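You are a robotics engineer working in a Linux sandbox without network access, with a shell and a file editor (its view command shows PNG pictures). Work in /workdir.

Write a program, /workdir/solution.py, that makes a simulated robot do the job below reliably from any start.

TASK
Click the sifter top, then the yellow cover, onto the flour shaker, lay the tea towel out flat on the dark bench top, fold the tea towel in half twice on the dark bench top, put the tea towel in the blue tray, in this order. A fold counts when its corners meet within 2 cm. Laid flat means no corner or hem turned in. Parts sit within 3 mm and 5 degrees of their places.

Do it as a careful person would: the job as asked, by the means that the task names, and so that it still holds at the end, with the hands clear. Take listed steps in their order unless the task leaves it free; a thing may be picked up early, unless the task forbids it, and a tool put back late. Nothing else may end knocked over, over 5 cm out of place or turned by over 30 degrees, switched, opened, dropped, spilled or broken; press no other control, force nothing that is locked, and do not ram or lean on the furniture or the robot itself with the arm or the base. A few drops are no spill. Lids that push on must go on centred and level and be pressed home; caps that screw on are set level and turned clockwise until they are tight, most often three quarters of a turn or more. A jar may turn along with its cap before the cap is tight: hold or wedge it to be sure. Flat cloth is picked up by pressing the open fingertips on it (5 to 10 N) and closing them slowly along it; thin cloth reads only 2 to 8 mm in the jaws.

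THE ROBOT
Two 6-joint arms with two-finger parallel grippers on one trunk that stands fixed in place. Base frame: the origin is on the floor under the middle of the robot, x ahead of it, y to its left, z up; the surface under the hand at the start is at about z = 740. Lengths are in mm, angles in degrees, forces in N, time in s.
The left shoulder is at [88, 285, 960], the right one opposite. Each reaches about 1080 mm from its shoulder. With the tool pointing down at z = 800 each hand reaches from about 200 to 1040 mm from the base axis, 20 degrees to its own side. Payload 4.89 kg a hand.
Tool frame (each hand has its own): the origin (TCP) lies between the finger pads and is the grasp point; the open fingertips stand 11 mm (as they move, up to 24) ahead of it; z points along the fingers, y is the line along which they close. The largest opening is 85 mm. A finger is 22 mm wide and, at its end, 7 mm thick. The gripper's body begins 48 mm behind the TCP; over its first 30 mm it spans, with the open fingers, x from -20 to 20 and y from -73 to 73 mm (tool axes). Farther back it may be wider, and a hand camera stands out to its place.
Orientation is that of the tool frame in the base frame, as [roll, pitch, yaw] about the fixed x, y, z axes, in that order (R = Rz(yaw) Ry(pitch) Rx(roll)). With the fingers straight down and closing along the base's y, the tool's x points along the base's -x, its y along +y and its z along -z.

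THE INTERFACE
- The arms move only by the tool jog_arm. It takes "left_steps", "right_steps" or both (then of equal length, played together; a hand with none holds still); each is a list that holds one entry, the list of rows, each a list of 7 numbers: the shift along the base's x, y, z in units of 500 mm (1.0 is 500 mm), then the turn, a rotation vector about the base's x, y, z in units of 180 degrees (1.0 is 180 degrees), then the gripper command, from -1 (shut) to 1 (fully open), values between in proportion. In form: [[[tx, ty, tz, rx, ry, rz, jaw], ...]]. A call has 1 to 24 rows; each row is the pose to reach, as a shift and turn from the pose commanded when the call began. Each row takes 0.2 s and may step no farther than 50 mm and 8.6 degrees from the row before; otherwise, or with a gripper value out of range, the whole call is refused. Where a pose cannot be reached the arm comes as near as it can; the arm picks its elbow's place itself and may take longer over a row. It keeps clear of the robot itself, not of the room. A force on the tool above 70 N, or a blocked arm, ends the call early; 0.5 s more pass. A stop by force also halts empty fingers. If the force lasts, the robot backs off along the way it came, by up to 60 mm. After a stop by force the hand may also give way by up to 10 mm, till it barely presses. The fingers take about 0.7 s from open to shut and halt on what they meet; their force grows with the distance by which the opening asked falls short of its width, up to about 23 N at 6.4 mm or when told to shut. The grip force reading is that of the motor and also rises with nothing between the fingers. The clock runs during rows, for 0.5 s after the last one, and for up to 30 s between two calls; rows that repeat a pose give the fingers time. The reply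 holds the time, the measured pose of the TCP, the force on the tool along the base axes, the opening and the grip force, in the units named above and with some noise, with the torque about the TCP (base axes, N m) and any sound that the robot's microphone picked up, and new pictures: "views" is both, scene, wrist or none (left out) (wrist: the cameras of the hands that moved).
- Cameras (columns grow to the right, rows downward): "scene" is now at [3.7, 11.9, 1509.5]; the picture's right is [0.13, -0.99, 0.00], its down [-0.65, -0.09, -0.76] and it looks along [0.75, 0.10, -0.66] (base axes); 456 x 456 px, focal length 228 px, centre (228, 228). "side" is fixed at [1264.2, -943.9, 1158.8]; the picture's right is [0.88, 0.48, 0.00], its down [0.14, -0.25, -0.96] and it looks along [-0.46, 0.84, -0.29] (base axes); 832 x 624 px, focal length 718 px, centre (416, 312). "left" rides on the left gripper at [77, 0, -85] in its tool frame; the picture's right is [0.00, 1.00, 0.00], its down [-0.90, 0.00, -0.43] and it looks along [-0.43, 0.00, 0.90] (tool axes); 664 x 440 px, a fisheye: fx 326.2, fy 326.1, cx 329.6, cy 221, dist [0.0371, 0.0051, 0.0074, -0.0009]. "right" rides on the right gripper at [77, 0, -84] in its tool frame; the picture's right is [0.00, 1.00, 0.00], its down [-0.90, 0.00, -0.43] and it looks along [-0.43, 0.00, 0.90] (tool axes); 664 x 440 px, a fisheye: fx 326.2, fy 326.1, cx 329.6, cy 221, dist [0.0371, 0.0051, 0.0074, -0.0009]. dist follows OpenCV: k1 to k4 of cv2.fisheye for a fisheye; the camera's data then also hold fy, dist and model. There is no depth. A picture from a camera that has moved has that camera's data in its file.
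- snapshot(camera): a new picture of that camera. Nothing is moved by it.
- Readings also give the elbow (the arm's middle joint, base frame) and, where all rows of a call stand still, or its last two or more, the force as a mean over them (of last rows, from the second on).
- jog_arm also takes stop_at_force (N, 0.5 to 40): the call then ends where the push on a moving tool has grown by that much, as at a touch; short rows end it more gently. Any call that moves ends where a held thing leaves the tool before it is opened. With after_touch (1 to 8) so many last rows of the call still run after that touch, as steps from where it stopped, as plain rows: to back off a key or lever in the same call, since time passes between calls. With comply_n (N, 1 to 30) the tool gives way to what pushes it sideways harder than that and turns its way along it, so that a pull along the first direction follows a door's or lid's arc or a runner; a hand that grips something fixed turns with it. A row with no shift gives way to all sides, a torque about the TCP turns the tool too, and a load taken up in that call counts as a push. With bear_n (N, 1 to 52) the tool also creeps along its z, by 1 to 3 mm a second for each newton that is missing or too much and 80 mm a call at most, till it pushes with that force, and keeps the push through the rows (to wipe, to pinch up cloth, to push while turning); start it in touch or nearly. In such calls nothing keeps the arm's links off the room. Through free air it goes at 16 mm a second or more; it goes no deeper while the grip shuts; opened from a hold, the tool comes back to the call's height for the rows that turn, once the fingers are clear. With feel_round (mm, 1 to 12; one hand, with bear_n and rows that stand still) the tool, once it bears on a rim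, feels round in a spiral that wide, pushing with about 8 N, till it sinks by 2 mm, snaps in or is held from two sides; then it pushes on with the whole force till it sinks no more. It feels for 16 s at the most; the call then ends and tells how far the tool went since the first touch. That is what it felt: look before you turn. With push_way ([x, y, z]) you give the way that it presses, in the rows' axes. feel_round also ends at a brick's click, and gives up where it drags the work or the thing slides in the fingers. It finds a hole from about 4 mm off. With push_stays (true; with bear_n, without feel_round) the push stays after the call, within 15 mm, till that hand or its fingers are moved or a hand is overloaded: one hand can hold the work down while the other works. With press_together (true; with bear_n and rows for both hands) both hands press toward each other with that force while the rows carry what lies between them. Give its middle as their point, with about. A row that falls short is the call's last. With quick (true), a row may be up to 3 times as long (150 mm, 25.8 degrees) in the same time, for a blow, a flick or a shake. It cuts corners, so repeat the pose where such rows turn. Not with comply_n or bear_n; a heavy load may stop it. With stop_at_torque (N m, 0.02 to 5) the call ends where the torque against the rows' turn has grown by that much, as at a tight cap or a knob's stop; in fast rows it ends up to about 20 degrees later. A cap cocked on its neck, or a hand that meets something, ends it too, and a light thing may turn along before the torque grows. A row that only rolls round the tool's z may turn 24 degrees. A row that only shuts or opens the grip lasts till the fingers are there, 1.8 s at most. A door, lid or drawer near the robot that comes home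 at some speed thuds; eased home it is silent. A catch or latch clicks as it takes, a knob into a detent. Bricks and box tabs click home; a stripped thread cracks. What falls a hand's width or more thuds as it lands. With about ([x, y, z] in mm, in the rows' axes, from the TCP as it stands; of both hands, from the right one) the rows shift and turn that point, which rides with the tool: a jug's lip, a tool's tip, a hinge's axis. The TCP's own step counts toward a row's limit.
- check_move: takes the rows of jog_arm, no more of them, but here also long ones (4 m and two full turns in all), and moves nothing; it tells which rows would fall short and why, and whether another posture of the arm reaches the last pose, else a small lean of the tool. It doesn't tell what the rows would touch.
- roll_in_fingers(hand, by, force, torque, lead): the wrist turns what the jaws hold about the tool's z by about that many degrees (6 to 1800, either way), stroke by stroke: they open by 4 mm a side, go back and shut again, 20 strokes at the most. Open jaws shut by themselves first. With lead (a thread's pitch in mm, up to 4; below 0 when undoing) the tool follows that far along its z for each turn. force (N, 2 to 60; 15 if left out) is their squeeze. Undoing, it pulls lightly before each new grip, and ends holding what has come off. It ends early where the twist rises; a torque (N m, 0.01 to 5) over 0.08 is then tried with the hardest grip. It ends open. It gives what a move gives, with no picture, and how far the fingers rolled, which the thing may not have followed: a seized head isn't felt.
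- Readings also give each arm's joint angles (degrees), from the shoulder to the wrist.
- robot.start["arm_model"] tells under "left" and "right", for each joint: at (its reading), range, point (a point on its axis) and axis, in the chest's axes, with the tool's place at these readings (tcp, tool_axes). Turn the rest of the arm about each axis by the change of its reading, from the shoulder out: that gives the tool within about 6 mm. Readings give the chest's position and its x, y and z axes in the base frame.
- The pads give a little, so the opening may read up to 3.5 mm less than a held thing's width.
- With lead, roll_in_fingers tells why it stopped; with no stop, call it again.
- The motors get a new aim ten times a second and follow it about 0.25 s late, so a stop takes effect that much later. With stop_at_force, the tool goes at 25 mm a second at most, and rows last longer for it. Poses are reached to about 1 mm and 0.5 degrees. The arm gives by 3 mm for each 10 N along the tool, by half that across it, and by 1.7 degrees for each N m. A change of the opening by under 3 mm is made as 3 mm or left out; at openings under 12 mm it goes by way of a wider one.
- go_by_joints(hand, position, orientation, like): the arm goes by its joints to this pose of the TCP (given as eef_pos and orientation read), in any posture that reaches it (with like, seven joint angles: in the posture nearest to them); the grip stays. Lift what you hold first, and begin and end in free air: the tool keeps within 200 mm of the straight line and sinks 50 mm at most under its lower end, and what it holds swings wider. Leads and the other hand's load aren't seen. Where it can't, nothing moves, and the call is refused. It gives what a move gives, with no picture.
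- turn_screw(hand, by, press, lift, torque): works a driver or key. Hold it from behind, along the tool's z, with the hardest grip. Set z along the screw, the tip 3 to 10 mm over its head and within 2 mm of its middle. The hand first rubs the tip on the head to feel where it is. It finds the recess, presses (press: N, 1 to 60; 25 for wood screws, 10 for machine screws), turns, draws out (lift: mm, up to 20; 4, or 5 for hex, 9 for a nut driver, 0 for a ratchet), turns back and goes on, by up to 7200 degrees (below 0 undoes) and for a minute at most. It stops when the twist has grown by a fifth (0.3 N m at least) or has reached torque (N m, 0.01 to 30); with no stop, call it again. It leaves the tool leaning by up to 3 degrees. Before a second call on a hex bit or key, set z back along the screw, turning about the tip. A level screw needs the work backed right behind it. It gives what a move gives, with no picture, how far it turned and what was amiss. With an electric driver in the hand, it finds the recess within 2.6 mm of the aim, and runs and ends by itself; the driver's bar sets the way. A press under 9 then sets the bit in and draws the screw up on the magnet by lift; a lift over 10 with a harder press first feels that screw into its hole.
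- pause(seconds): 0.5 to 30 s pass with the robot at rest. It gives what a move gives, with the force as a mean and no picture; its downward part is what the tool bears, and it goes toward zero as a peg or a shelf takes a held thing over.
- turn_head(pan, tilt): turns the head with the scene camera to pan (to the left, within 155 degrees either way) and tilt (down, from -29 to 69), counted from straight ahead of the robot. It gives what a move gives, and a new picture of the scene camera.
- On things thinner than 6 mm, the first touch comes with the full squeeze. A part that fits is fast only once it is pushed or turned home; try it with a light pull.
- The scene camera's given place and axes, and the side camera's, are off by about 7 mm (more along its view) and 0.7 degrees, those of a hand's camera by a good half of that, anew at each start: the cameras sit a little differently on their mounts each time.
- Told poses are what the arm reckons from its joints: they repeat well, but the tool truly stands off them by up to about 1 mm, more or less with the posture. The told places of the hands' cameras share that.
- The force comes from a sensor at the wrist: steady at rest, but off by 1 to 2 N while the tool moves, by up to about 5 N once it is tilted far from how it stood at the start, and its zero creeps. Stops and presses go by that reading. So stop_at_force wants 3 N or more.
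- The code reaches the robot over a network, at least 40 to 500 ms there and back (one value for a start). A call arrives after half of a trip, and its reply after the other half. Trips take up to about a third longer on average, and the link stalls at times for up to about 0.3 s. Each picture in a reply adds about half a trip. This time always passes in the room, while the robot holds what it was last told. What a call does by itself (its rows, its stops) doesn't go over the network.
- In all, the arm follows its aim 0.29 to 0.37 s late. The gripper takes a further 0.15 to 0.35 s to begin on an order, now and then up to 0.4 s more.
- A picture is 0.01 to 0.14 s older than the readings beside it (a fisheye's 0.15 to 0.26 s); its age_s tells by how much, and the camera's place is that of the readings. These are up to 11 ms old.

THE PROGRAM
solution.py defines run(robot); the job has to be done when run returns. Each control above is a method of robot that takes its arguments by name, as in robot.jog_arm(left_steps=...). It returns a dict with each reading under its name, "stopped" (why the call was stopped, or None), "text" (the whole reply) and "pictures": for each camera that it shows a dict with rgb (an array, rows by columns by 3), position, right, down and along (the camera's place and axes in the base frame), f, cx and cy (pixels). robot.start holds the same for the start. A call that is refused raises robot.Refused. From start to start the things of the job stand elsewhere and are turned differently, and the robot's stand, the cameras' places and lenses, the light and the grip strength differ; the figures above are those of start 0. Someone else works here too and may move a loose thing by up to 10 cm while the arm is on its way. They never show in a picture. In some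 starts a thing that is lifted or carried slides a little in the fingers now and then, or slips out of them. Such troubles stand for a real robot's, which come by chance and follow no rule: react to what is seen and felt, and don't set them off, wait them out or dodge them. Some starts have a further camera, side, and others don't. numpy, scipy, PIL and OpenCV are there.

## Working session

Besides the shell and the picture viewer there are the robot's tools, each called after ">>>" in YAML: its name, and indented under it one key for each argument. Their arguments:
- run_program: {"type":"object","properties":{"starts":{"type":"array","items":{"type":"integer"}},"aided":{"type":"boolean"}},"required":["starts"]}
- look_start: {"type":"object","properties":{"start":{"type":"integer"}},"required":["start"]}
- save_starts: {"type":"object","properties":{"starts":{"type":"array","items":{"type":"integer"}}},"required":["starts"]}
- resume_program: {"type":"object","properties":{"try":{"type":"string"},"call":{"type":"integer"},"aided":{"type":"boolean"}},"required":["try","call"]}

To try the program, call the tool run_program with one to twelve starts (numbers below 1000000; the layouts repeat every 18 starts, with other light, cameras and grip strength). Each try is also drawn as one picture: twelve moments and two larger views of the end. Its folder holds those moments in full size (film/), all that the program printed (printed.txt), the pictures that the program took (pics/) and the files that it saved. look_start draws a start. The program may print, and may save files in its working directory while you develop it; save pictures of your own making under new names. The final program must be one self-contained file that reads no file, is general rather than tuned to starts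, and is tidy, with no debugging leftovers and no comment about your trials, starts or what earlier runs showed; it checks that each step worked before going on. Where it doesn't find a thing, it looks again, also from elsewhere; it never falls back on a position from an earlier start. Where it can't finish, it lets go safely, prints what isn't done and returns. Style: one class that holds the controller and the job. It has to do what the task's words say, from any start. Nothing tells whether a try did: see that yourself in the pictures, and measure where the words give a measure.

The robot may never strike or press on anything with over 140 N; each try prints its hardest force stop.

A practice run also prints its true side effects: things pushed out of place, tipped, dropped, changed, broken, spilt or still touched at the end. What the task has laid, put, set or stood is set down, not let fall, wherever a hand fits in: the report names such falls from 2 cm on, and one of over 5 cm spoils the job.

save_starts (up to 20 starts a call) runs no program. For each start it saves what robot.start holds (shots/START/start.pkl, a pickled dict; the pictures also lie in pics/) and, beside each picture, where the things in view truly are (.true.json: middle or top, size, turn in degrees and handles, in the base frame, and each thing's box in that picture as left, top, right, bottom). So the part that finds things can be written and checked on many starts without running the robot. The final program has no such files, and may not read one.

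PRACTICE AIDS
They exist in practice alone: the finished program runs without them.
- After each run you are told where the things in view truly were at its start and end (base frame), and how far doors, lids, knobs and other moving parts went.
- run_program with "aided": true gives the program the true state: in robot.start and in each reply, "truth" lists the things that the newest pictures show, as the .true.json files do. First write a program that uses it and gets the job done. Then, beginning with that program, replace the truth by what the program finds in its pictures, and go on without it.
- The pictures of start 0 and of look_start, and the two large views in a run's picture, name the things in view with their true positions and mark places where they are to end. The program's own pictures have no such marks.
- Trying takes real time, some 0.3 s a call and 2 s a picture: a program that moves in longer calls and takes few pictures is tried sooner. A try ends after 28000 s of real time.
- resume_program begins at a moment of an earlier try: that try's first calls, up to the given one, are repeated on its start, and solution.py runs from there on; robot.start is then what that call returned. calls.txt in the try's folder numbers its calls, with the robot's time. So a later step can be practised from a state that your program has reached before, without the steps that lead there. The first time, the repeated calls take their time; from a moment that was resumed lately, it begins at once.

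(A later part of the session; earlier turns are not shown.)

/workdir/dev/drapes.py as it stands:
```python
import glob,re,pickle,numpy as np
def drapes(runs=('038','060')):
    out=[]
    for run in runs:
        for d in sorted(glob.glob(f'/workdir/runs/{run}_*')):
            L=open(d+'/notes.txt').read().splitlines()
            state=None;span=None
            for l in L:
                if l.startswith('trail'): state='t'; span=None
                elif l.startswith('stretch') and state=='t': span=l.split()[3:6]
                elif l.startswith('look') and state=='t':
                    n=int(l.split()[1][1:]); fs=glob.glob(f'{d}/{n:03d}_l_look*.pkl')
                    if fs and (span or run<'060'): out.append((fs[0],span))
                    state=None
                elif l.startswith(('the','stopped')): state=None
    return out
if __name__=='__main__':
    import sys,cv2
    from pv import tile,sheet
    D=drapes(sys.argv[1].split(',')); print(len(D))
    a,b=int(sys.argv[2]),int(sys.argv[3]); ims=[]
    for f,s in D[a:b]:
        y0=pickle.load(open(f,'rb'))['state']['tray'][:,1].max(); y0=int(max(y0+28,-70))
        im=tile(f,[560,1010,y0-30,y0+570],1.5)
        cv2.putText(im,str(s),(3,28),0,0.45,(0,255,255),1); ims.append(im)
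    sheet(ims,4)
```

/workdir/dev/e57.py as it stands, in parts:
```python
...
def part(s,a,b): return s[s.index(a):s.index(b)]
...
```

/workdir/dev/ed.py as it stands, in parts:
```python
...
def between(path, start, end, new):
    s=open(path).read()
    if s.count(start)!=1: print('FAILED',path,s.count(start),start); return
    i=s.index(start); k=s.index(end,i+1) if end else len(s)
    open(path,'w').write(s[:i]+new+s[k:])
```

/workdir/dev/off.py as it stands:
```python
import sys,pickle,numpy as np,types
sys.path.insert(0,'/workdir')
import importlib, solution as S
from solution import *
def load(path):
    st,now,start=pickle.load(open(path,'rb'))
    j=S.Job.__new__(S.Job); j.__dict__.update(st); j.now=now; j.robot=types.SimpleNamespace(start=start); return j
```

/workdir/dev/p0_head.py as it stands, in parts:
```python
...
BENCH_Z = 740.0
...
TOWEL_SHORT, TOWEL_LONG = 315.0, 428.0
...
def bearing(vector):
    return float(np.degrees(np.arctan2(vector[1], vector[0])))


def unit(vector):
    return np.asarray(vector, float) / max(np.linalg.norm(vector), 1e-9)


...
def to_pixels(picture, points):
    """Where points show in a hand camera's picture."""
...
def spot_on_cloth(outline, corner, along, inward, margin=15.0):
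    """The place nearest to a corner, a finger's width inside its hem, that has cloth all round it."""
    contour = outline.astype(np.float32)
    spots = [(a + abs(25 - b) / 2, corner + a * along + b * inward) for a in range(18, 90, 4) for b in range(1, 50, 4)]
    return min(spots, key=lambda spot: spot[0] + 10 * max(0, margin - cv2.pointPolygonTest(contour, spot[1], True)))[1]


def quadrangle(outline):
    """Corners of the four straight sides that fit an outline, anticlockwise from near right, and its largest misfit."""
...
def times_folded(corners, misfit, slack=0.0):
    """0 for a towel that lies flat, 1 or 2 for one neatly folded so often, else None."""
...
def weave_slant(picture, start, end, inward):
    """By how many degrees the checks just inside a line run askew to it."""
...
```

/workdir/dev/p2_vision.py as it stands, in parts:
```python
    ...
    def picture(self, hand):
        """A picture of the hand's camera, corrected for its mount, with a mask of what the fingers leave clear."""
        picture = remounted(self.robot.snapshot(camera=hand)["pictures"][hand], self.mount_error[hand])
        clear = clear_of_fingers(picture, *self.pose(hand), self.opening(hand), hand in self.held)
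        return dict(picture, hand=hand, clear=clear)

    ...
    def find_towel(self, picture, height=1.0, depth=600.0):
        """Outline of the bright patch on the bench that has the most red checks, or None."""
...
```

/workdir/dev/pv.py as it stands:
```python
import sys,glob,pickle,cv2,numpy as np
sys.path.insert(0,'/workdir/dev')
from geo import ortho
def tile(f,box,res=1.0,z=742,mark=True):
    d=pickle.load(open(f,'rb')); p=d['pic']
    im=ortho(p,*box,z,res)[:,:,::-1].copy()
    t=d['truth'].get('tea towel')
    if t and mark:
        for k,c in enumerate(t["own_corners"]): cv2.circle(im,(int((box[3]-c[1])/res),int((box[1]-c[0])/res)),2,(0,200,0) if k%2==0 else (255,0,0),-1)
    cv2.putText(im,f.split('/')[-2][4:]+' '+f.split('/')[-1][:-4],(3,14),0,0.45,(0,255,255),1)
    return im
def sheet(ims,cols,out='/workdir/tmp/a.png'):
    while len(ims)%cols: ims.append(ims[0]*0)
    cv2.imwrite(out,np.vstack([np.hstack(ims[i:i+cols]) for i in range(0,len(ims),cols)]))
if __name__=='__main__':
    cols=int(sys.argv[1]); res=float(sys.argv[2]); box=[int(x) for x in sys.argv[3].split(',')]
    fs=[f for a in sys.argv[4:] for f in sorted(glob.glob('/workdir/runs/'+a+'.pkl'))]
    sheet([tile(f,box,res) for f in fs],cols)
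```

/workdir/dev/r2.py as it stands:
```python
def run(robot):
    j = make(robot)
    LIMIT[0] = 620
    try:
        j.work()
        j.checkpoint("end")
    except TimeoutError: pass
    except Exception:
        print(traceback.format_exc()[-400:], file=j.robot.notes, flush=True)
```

```bash
cd /workdir/dev; cat > hemlab.py <<'E'
import glob,pickle,sys,numpy as np
from off import *
from drapes import drapes
data=[]
for run in ('038','060'):
  for d in sorted(glob.glob(f'/workdir/runs/{run}_*')):
    try: j=load(glob.glob(d+'/cp_stage3.pkl')[0])
    except Exception: continue
    for f in sorted(glob.glob(d+'/*_l_look_at_towel.pkl')):
        D=pickle.load(open(f,'rb')); t=D['truth'].get('tea towel')
        if not t or t['lies_open']<0.3: continue
        o=j.find_towel(D['pic']); c,m=quadrangle(o)
        if times_folded(c,m,8) in (1,2): continue
        data.append((f,o,np.array(t['own_corners']),t['lies_open']))
pickle.dump(data,open('/workdir/tmp/hemdata.pkl','wb')); print(len(data))
E
python3 hemlab.py; cat > hem2.py <<'E'
import pickle,numpy as np,itertools,cv2
from off import *
from drapes import drapes
data={f:(o,T,lo) for f,o,T,lo in pickle.load(open('/workdir/tmp/hemdata.pkl','rb'))}
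for f,s in drapes(['060']):
    if f not in data: continue
    o,T,lo=data[f]; p=pickle.load(open(f,'rb'))['pic']
    hull=cv2.approxPolyDP(cv2.convexHull(o.astype(np.float32)),5,True)[:,0].astype(float)
    out=[]
    for r,l in itertools.permutations(hull,2):
        L=np.linalg.norm(l-r); al=unit(l-r); inw=np.array([al[1],-al[0]]); inw*=np.sign(inw@(o.mean(0)-r)); dp=(o-r)@inw
        a,b=[np.linalg.norm(T[:,:2]-k,axis=1) for k in (r,l)]
        if al[1]>0.3 and a.min()<45 and b.min()<45 and {a.argmin(),b.argmin()} in ({0,1},{2,3}) : out.append('L%d d%d/%d s%.0f a%d i%d'%(L,dp.max(),dp.min(),weave_slant(p,r,l,inw),bearing(al),np.sign(inw[0])))
    print(f.split('start')[1][:6],out)
E
python3 hem2.py
```

```text
191
37/150 ['L261 d343/0 s6 a41 i-1']
37/201 ['L275 d383/-20 s4 a32 i-1', 'L276 d382/-2 s2 a36 i-1', 'L245 d387/-1 s26 a140 i-1', 'L254 d390/-46 s24 a151 i-1']
38/135 ['L270 d382/-3 s2 a42 i-1', 'L299 d427/-4 s9 a142 i-1', 'L307 d424/-32 s9 a148 i-1', 'L274 d385/-13 s7 a39 i-1']
38/194 ['L169 d313/0 s8 a53 i-1', 'L277 d299/0 s28 a124 i-1', 'L292 d305/-14 s39 a127 i-1', 'L274 d314/-46 s31 a133 i-1', 'L184 d338/-21 s39 a46 i-1']
38/224 ['L234 d395/-39 s25 a36 i-1', 'L238 d391/-17 s21 a42 i-1', 'L233 d384/0 s18 a46 i-1', 'L275 d428/-12 s27 a152 i-1', 'L242 d427/0 s31 a149 i-1']
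38/262 ['L224 d408/0 s13 a42 i-1', 'L298 d421/-1 s27 a144 i-1', 'L298 d421/-12 s31 a146 i-1', 'L237 d420/-30 s4 a34 i-1']
38/300 ['L207 d404/0 s24 a41 i-1', 'L285 d421/0 s19 a142 i-1']
39/104 ['L225 d391/-9 s19 a26 i-1', 'L200 d393/-1 s37 a29 i-1']
39/192 []
40/107 ['L271 d388/-14 s16 a42 i-1', 'L265 d383/0 s12 a45 i-1', 'L273 d427/-1 s24 a142 i-1']
40/262 ['L280 d398/0 s14 a38 i-1', 'L303 d378/-17 s26 a42 i-1', 'L268 d413/-12 s17 a144 i-1', 'L271 d413/-41 s30 a152 i-1']
40/292 ['L267 d391/-2 s18 a40 i-1', 'L292 d365/-21 s15 a44 i-1', 'L246 d414/-54 s27 a154 i-1']
41/104 ['L287 d387/-2 s5 a32 i-1', 'L229 d402/0 s20 a137 i-1', 'L255 d405/-35 s21 a146 i-1']
42/103 ['L246 d377/-73 s9 a24 i-1', 'L263 d378/-18 s9 a37 i-1', 'L256 d374/-1 s1 a41 i-1']
42/157 ['L209 d410/0 s21 a38 i-1', 'L280 d432/-3 s3 a148 i-1', 'L283 d432/-8 s6 a149 i-1', 'L216 d416/-17 s24 a33 i-1']
42/186 ['L185 d389/0 s31 a44 i-1', 'L282 d428/-2 s2 a146 i-1', 'L205 d404/-19 s28 a37 i-1']
42/215 ['L292 d407/-35 s20 a28 i-1', 'L304 d410/-8 s23 a34 i-1', 'L300 d411/-4 s4 a35 i-1', 'L248 d398/-1 s10 a142 i-1', 'L254 d401/-18 s12 a146 i-1']
47/093 ['L273 d377/-1 s4 a37 i-1', 'L273 d376/-54 s19 a26 i-1']
47/150 ['L288 d392/-10 s19 a42 i-1', 'L285 d391/-2 s3 a44 i-1', 'L228 d423/-9 s10 a146 i-1', 'L206 d419/0 s16 a143 i-1']
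47/216 ['L218 d442/-1 s11 a30 i-1', 'L235 d433/-8 s11 a32 i-1', 'L154 d391/0 s18 a128 i-1']
49/089 ['L123 d299/-11 s41 a54 i-1', 'L101 d268/0 s25 a60 i-1', 'L214 d340/-24 s36 a132 i-1', 'L237 d350/-26 s22 a137 i-1', 'L181 d384/0 s4 a140 i-1', 'L206 d392/-14 s20 a145 i-1']
49/127 ['L217 d351/-43 s23 a39 i-1', 'L225 d330/-3 s16 a50 i-1', 'L240 d350/-20 s24 a135 i-1', 'L243 d360/-30 s13 a141 i-1', 'L217 d345/-19 s7 a133 i-1', 'L204 d384/-6 s15 a140 i-1', 'L209 d395/-26 s26 a147 i-1', 'L180 d380/0 s18 a139 i-1']
49/308 ['L264 d433/-7 s30 a34 i-1', 'L240 d432/0 s2 a35 i-1', 'L230 d434/0 s3 a145 i-1', 'L250 d436/-15 s5 a149 i-1']
50/103 ['L267 d381/-11 s23 a41 i-1', 'L250 d379/0 s12 a44 i-1', 'L263 d430/-2 s3 a146 i-1']
50/217 ['L280 d380/-3 s4 a43 i-1']
51/126 ['L247 d380/-2 s11 a40 i-1', 'L262 d403/-3 s5 a141 i-1', 'L246 d389/-42 s1 a31 i-1']
52/093 ['L247 d421/-1 s6 a25 i-1']
52/144 []
52/231 ['L257 d390/-1 s2 a36 i-1', 'L282 d372/-13 s8 a40 i-1', 'L268 d371/-11 s5 a132 i-1', 'L277 d376/-28 s16 a138 i-1', 'L246 d382/-3 s8 a135 i-1', 'L256 d390/-27 s16 a141 i-1', 'L255 d394/-33 s3 a29 i-1', 'L278 d376/-34 s8 a33 i-1']
```

```bash
cd /workdir/dev; sed -i 's/({0,1},{2,3})/({1,2},{0,3})/' hem2.py; python3 hem2.py | tr -d "'"
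```

```text
37/150 []
37/201 [L381 d253/-109 s39 a55 i-1, L391 d254/-102 s18 a58 i-1, L383 d276/-76 s3 a122 i-1, L376 d276/-94 s14 a129 i-1]
38/135 [L426 d306/-54 s8 a53 i-1, L391 d269/-122 s11 a118 i-1, L385 d273/-132 s9 a123 i-1, L427 d305/-59 s8 a52 i-1]
38/194 [L309 d271/-17 s33 a59 i-1, L373 d158/-88 s13 a105 i-1, L382 d163/-94 s11 a108 i-1, L355 d168/-100 s15 a112 i-1, L321 d278/-28 s30 a55 i-1]
38/224 [L415 d274/-83 s33 a57 i-1, L426 d275/-74 s20 a60 i-1, L426 d275/-65 s17 a62 i-1, L397 d235/-140 s20 a121 i-1, L375 d232/-127 s15 a117 i-1]
38/262 [L418 d299/-62 s19 a58 i-1, L423 d235/-139 s7 a116 i-1, L418 d236/-143 s10 a117 i-1, L421 d299/-78 s24 a53 i-1]
38/300 [L423 d286/-60 s26 a58 i-1, L427 d211/-145 s4 a112 i-1]
39/104 [L388 d203/-134 s56 a63 i-1, L374 d204/-121 s53 a67 i-1]
39/192 [L430 d284/-10 s3 a96 i-1]
40/107 [L429 d280/-75 s12 a58 i-1, L427 d280/-69 s6 a60 i-1, L399 d264/-109 s24 a118 i-1]
40/262 [L414 d271/-97 s12 a58 i-1, L400 d279/-96 s33 a123 i-1, L389 d280/-109 s31 a128 i-1, L380 d302/-82 s30 a126 i-1, L371 d303/-94 s27 a132 i-1]
40/292 [L415 d256/-91 s15 a60 i-1, L366 d267/-114 s31 a126 i-1, L343 d292/-99 s32 a130 i-1]
41/104 [L405 d254/-108 s26 a54 i-1, L375 d287/-75 s3 a117 i-1, L386 d287/-93 s5 a124 i-1]
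42/103 [L371 d262/-101 s9 a49 i-1, L407 d265/-82 s12 a55 i-1, L405 d265/-75 s15 a58 i-1]
42/157 [L432 d283/-70 s28 a58 i-1, L421 d213/-156 s6 a114 i-1, L421 d214/-159 s5 a115 i-1, L432 d283/-80 s25 a55 i-1]
42/186 [L416 d282/-50 s27 a59 i-1, L418 d210/-157 s5 a112 i-1, L428 d282/-65 s25 a56 i-1]
42/215 [L378 d254/-140 s9 a57 i-1, L402 d253/-133 s6 a60 i-1, L400 d253/-131 s3 a61 i-1, L411 d303/-65 s13 a126 i-1, L412 d302/-73 s11 a129 i-1]
47/093 [L377 d276/-41 s22 a126 i-1]
47/150 [L428 d225/-116 s40 a66 i-1, L429 d224/-112 s32 a67 i-1, L395 d286/-82 s29 a125 i-1, L378 d284/-73 s22 a122 i-1]
47/216 [L429 d207/-138 s27 a68 i-1, L429 d243/-56 s1 a107 i-1, L417 d259/-50 s1 a109 i-1]
49/089 [L366 d229/-21 s30 a64 i-1, L402 d203/-28 s32 a67 i-1, L346 d226/-10 s31 a66 i-1, L382 d201/-21 s31 a70 i-1, L391 d117/-122 s1 a98 i-1, L399 d119/-141 s6 a102 i-1]
49/127 [L350 d241/-69 s15 a57 i-1, L379 d208/-86 s20 a62 i-1, L370 d236/-53 s11 a64 i-1, L402 d206/-68 s12 a68 i-1, L362 d210/-92 s20 a114 i-1, L355 d213/-103 s18 a118 i-1, L343 d207/-84 s30 a112 i-1]
49/308 [L437 d250/-124 s12 a62 i-1, L420 d249/-115 s5 a64 i-1, L422 d264/-102 s20 a119 i-1, L432 d264/-114 s22 a122 i-1]
50/103 [L430 d279/-75 s7 a57 i-1, L417 d279/-68 s7 a60 i-1, L384 d262/-117 s18 a119 i-1]
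50/217 [L368 d274/-7 s7 a121 i-1, L385 d277/-23 s7 a124 i-1]
51/126 [L406 d269/-73 s17 a58 i-1, L389 d247/-108 s5 a117 i-1, L391 d267/-89 s24 a52 i-1]
52/093 [L421 d249/-18 s28 a111 i-1]
52/144 []
52/231 [L379 d275/-80 s13 a54 i-1, L392 d254/-93 s16 a57 i-1, L391 d255/-80 s5 a115 i-1, L391 d257/-92 s13 a120 i-1, L372 d279/-67 s2 a119 i-1, L374 d282/-77 s4 a123 i-1, L366 d277/-90 s22 a50 i-1, L378 d255/-104 s31 a53 i-1]
```

```bash
cd /workdir/dev; cat > hem3.py <<'E'
import pickle,numpy as np,itertools,cv2,sys
from off import *
from drapes import drapes
from pv import tile,sheet
def slants(picture, start, end, inward, n=6):
    along = np.linspace(start, end, int(np.linalg.norm(end - start) / 1.5))
    points = along[len(along) // 10:-len(along) // 10, None] + np.arange(6, 62, 1.5)[:, None] * inward
    pixels = to_pixels(picture, np.insert(points, 2, BENCH_Z + 3, axis=-1)).astype(np.float32)
    colours = cv2.remap(np.log(picture["rgb"].astype(np.float32) + 5), pixels[..., 0], pixels[..., 1], cv2.INTER_LINEAR)
    down, right = np.gradient(cv2.GaussianBlur(colours[..., 0] - colours[..., 1], (0, 0), 1.2))
    slope = (right + 1j * down)[3:-3, 3:-3]
    s4=slope**4/(np.abs(slope)**3+1e-9)
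    par=np.abs(slope.real)>np.abs(slope.imag)
    f=lambda a:np.array([np.angle(part.sum(), deg=True) / 4 for part in np.array_split(a, n)])
    return f(s4),f(s4*par)
if __name__=='__main__':
  data={f:(o,T,lo) for f,o,T,lo in pickle.load(open('/workdir/tmp/hemdata.pkl','rb'))}
  for f,s in drapes(['060']):
    if f not in data: continue
    o,T,lo=data[f]; p=pickle.load(open(f,'rb'))['pic']
    hull=cv2.approxPolyDP(cv2.convexHull(o.astype(np.float32)),5,True)[:,0].astype(float)
    out={}
    for r,l in itertools.permutations(hull,2):
        L=np.linalg.norm(l-r); al=unit(l-r); inw=np.array([al[1],-al[0]]); inw*=np.sign(inw@(o.mean(0)-r)); dp=(o-r)@inw
        a,b=[np.linalg.norm(T[:,:2]-k,axis=1) for k in (r,l)]
        k=(a.argmin(),b.argmin())
        if al[1]>0.3 and a.min()<45 and b.min()<45 and set(k) in ({1,2},{0,3}) and L>out.get(k,(0,))[0]:
            out[k]=(L,'a%d %s %s'%(bearing(al),*[str(x.round().astype(int).tolist()).replace(' ','') for x in slants(p,r,l,inw)]))
    print(f.split('start')[1][:6],' | '.join(v[1] for v in out.values()))
E
python3 hem3.py
```

```text
37/150 
37/201 a58 [39,30,26,27,27,17] [30,14,22,26,26,18] | a122 [-1,0,0,3,1,10] [2,3,3,6,13,15]
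38/135 a52 [-36,13,13,11,7,0] [-28,-6,12,7,11,-3] | a118 [-11,-16,-32,-7,-8,-7] [-7,-14,-40,0,3,-4]
38/194 a55 [-30,30,34,32,24,1] [-25,28,28,29,28,-12] | a108 [-2,-1,12,9,14,13] [2,4,13,8,21,15]
38/224 a62 [-11,20,32,30,11,1] [-12,16,25,27,7,-1] | a121 [-5,-1,-5,-2,13,31] [6,4,9,17,16,29]
38/262 a53 [42,27,22,22,9,-1] [-28,16,19,23,2,-16] | a116 [-6,-3,-3,5,2,19] [-1,-1,4,14,16,22]
38/300 a58 [-7,31,33,27,-5,0] [-3,29,34,27,-16,-11] | a112 [-4,-3,-3,2,-3,13] [-1,-1,8,9,16,21]
39/104 a63 [-28,37,40,39,39,42] [-22,26,39,42,37,-42]
39/192 a96 [-7,2,2,1,-1,-4] [-1,2,8,2,-3,-34]
40/107 a58 [-20,-35,-5,0,4,-2] [-25,-27,-7,-1,4,-6] | a118 [-21,-25,-23,-14,9,11] [-22,-25,-16,-3,7,12]
40/262 a58 [-13,-17,10,8,6,2] [-20,-19,11,6,11,-6] | a123 [-4,-10,-19,-15,-23,31] [-1,-20,-21,-10,10,24]
40/292 a60 [-24,-6,12,7,6,5] [-22,-16,5,11,8,-2] | a126 [0,-15,-19,-15,23,34] [6,-26,-19,15,16,28]
41/104 a54 [-36,28,24,25,24,12] [-33,15,21,19,23,17] | a124 [8,4,7,6,4,32] [8,6,11,12,17,21]
42/103 a55 [-17,23,19,13,10,3] [-19,20,9,8,8,6]
42/157 a55 [22,30,31,31,0,-1] [17,31,33,30,-5,-9] | a114 [3,0,-2,0,7,2] [2,1,-2,5,13,24]
42/186 a56 [31,31,32,28,0,1] [31,31,33,27,-4,-2] | a112 [0,-2,0,-2,-29,5] [2,-2,6,11,18,13]
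42/215 a60 [-25,1,0,2,1,1] [-25,-12,-8,-3,-1,2] | a129 [7,-18,-17,-13,-10,-20] [7,-22,-16,-9,3,10]
47/093 a126 [2,3,2,23,31,-45] [4,7,3,25,30,36]
47/150 a67 [-30,-11,44,30,26,9] [-23,-10,-7,19,25,8] | a125 [-4,-4,-1,0,15,-43] [-1,1,5,26,19,27]
47/216 a68 [28,-42,-44,-39,-40,-40] [37,-42,-44,-40,-40,-39] | a107 [-2,-1,-1,-1,-1,-3] [-5,-3,2,-1,-2,-2]
49/089 a67 [1,-30,-33,-31,12,12] [-6,-25,-32,-25,15,9] | a102 [3,6,3,6,7,13] [6,10,7,11,11,13]
49/127 a68 [3,16,15,13,14,13] [-10,-11,6,6,8,4] | a114 [-20,-25,-26,20,-21,28] [-22,-26,-18,21,-22,24]
49/308 a62 [-29,-6,0,0,6,5] [-26,-10,-3,-3,4,6] | a122 [-3,-24,-24,-27,-36,-44] [-2,-27,-21,-17,10,37]
50/103 a57 [-24,-4,-2,-1,1,0] [-23,-14,-6,-5,-1,-2] | a119 [-29,-26,-26,-29,-16,1] [-35,-27,-24,-25,4,4]
50/217 a124 [-2,1,5,9,2,29] [3,0,5,11,14,23]
51/126 a58 [16,-13,27,27,17,4] [6,-14,23,30,13,2] | a117 [-7,-3,0,-6,1,6] [-3,-1,6,1,4,7]
52/093 a111 [3,4,8,-37,-37,-7] [-3,3,7,-35,-32,-23]
52/144 
52/231 a57 [-10,13,23,21,23,20] [-16,-8,20,24,21,20] | a120 [-4,-5,-2,-4,-1,18] [-2,-3,1,4,19,20]
```

```bash
cd /workdir/dev; cat ed.py | head -20; cat r12.py; cat > e61.py <<'E'
from ed import *
between('p0_head.py','def weave_slant(','class Job:','''def weave_slant(picture, start, end, inward):
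    """By how many degrees the checks just inside a line run askew to it, a crumpled stretch counting for little."""
    along = np.linspace(start, end, int(np.linalg.norm(end - start) / 1.5))
    points = along[len(along) // 10:-len(along) // 10, None] + np.arange(6, 62, 1.5)[:, None] * inward
    pixels = to_pixels(picture, np.insert(points, 2, BENCH_Z + 3, axis=-1)).astype(np.float32)
    colours = cv2.remap(np.log(picture["rgb"].astype(np.float32) + 5), pixels[..., 0], pixels[..., 1], cv2.INTER_LINEAR)
    down, right = np.gradient(cv2.GaussianBlur(colours[..., 0] - colours[..., 1], (0, 0), 1.2))
    slope = (down + 1j * right)[3:-3, 3:-3]
    turns = [np.angle((part ** 4 / (np.abs(part) ** 3 + 1e-9)).sum(), deg=True) / 4 for part in np.array_split(slope, 6)]
    return np.abs(turns).clip(0, 15).mean()


def long_hems(picture, outline):
    """Long hems that lie on top and run across the bench, each as (flaw, right end, left end, way into the cloth)."""
    hull = cv2.approxPolyDP(cv2.convexHull(outline.astype(np.float32)), 4, True)[:, 0].astype(float)
    hems = []
    for right, left in itertools.permutations(hull, 2):
        length, along = np.linalg.norm(left - right), unit(left - right)
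        inward = np.array([along[1], -along[0]])
        inward *= np.sign(inward @ (outline.mean(0) - right))
        depths = (outline - right) @ inward
        if TOWEL_LONG - 75 < length < TOWEL_LONG + 20 and along[1] > 0.55 and np.ptp(depths) > 215 and depths.min() > -175:
            slant = weave_slant(picture, right, left, inward)
            if slant < 9:
                hems.append((slant + abs(length - TOWEL_LONG) / 20, right, left, inward))
    return hems


''')
E
python3 e61.py; ./mk.sh p0_head.py p1_motion.py p2_vision.py p3_lids.py p4_towel.py p5_job.py devwrap.py r2.py
cat > hem4.py <<'E'
import pickle,numpy as np,itertools,cv2,sys
from off import *
from pv import tile,sheet
data=[d for d in pickle.load(open('/workdir/tmp/hemdata.pkl','rb')) if d[3]<0.8 and sys.argv[1] in d[0]]
print(len(data)); ims=[]
for f,o,T,lo in data[int(sys.argv[2]):int(sys.argv[3])]:
    p=pickle.load(open(f,'rb'))['pic']; y0=int(o[:,1].mean()-285); box=[565,1015,y0,y0+570]; res=2.2
    im=tile(f,box,res); H=sorted(long_hems(p,o),key=lambda h:h[0])
    px=lambda c:(int((box[3]-c[1])/res),int((box[1]-c[0])/res))
    if H:
        fl,r,l,inw=H[0]; cv2.line(im,px(r),px(l),(0,160,0),1); cv2.putText(im,'%.1f L%d'%(fl,np.linalg.norm(r-l)),(3,28),0,0.45,(0,255,0),1)
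        al=unit(l-r)
        for s in (spot_on_cloth(o,r,al,inw),spot_on_cloth(o,l,-al,inw)): cv2.circle(im,px(s),4,(255,0,255),1)
    ims.append(im)
sheet(ims,7)
E
python3 hem4.py 060_ 0 56
```

```text
def sub(path, pairs):
    s=open(path).read()
    for a,b in pairs:
        if s.count(a)!=1: print('FAILED',path,s.count(a),a[:90]); continue
        s=s.replace(a,b)
    open(path,'w').write(s)
def between(path, start, end, new):
    s=open(path).read()
    if s.count(start)!=1: print('FAILED',path,s.count(start),start); return
    i=s.index(start); k=s.index(end,i+1) if end else len(s)
    open(path,'w').write(s[:i]+new+s[k:])
def run(robot):
    j = make(robot); j.cams = ("side",); VERBOSE[0] = True
    def stop(*a): raise TimeoutError
    Dev.shake_out = stop
    try:
        resume_at(j, robot, "017_start0", "126"); j.squarings = 0; j.folds = None
        for i in range(7):
            r = j.work_on_towel(); corners_now(j, "after")
            if r or j.folds is None or j.folds == 2: break
    except TimeoutError: pass
    except Exception:
        print(traceback.format_exc()[-400:], file=j.robot.notes, flush=True)
ok
56
```

View /workdir/tmp/a.png

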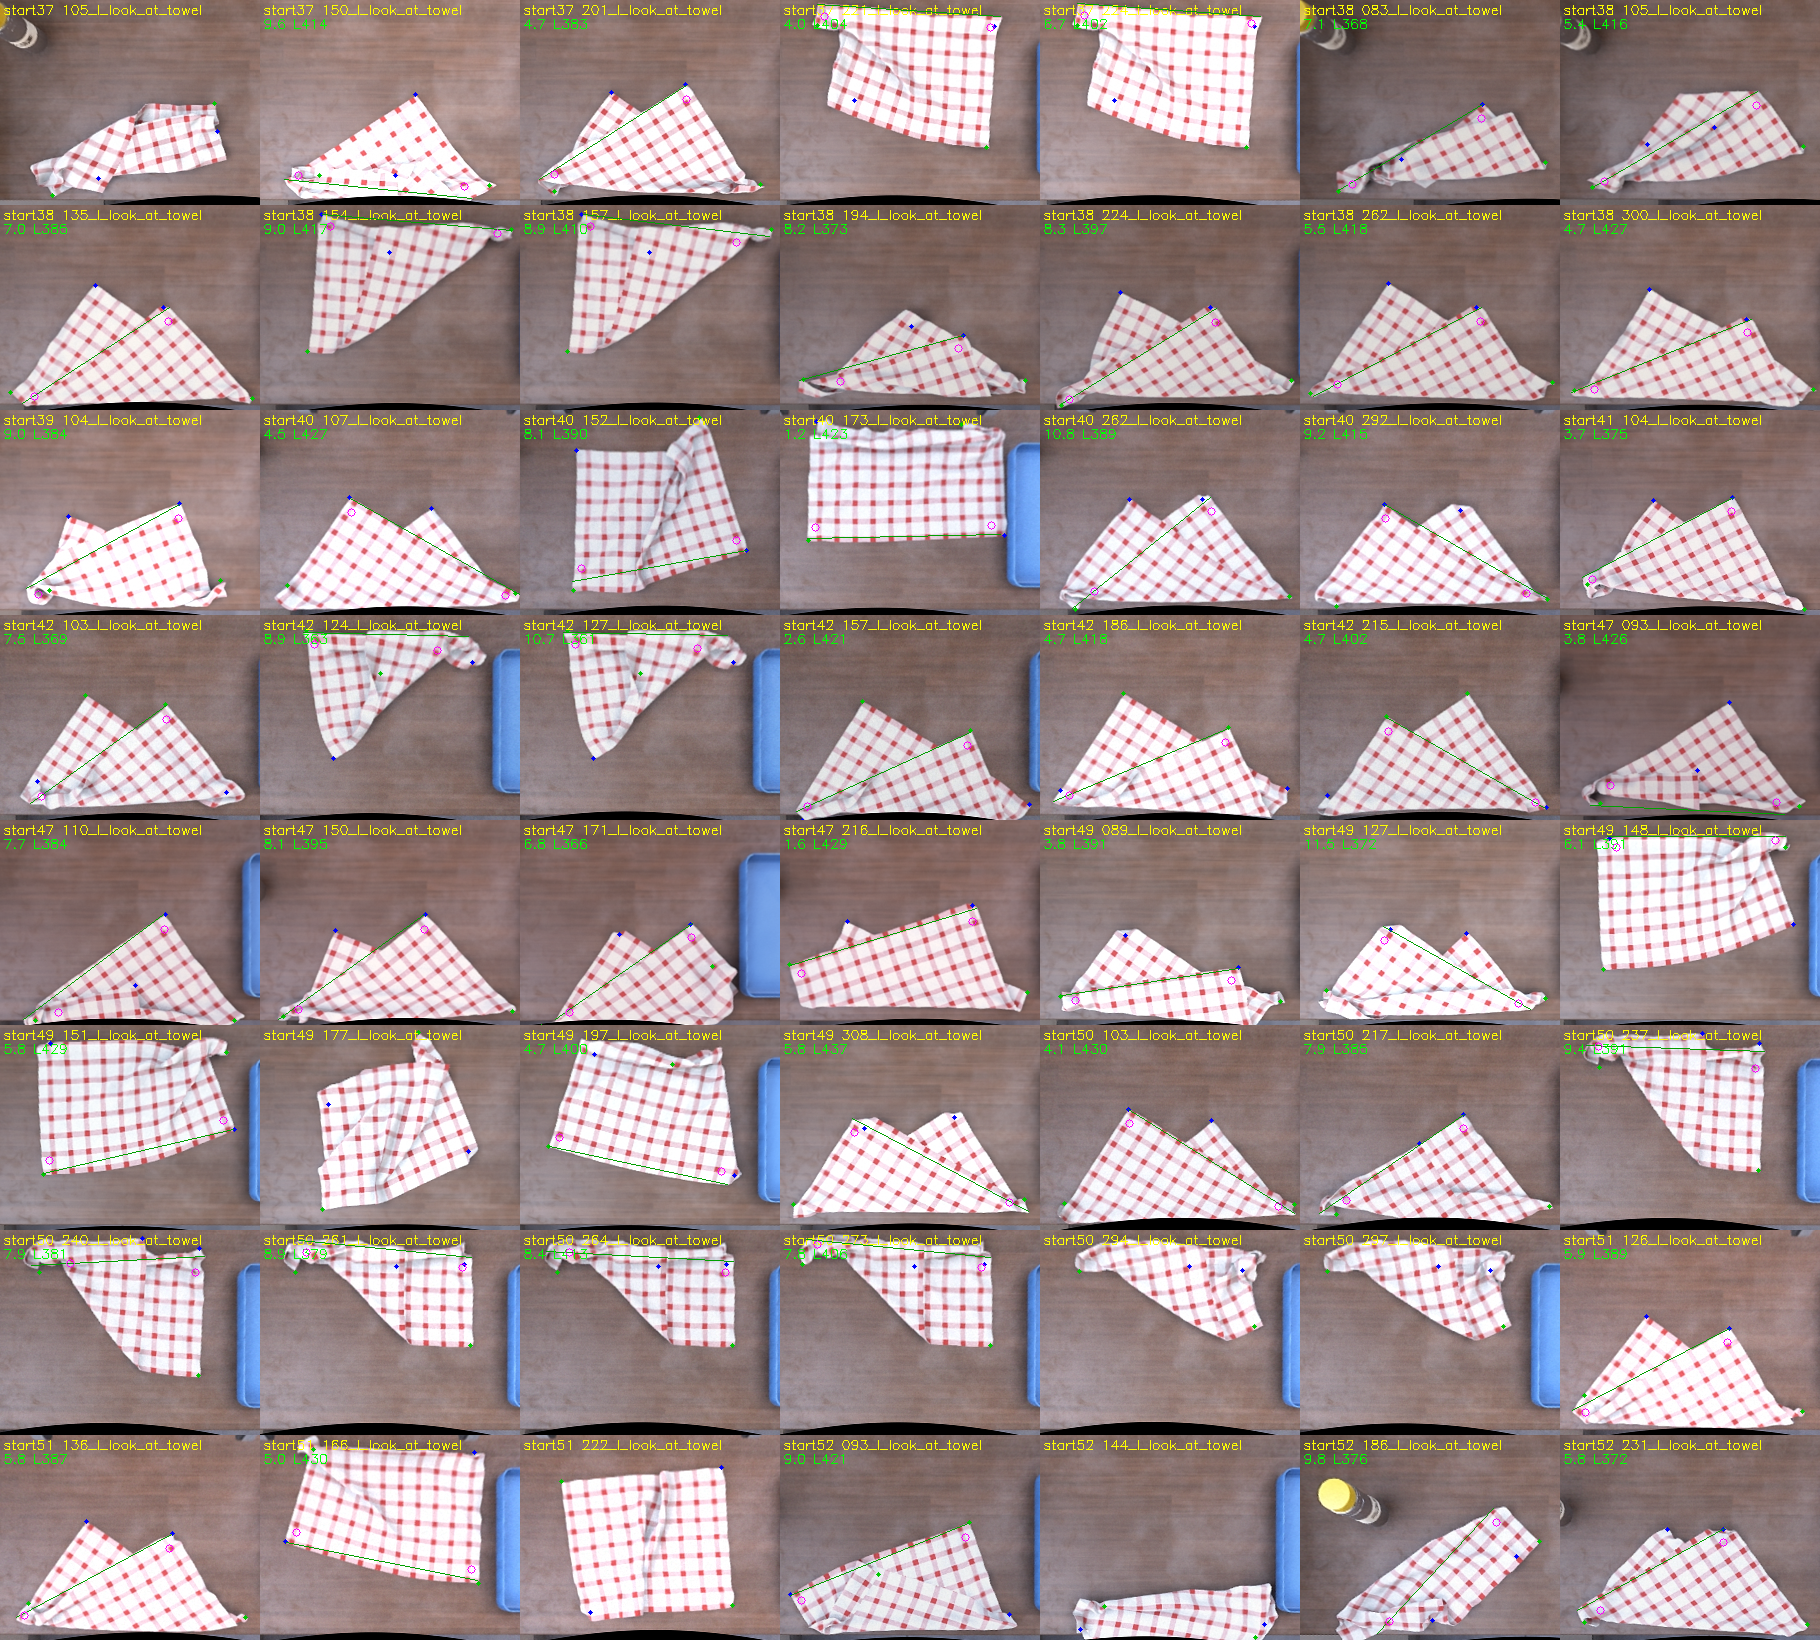

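```bash
cd /workdir/dev; cat > hem5.py <<'E'
import pickle,numpy as np,cv2
data=pickle.load(open('/workdir/tmp/hemdata.pkl','rb'))
print([(round(lo,2),round(cv2.contourArea(o.astype(np.float32))/315/435,2)) for f,o,T,lo in data[::12]])
E
python3 hem5.py; sed -i 's/d\[3\]<0.8 and/0.44<d[3]<0.8 and/' hem4.py; python3 hem4.py 038_ 0 49
```

```text
[(0.55, 0.54), (0.73, 0.74), (0.87, 0.87), (0.99, 1.0), (0.96, 0.94), (0.41, 0.4), (0.85, 0.86), (0.5, 0.5), (0.45, 0.41), (0.53, 0.52), (0.98, 0.99), (0.89, 0.91), (0.44, 0.41), (0.64, 0.64), (0.98, 0.98), (0.98, 0.98)]
40
```

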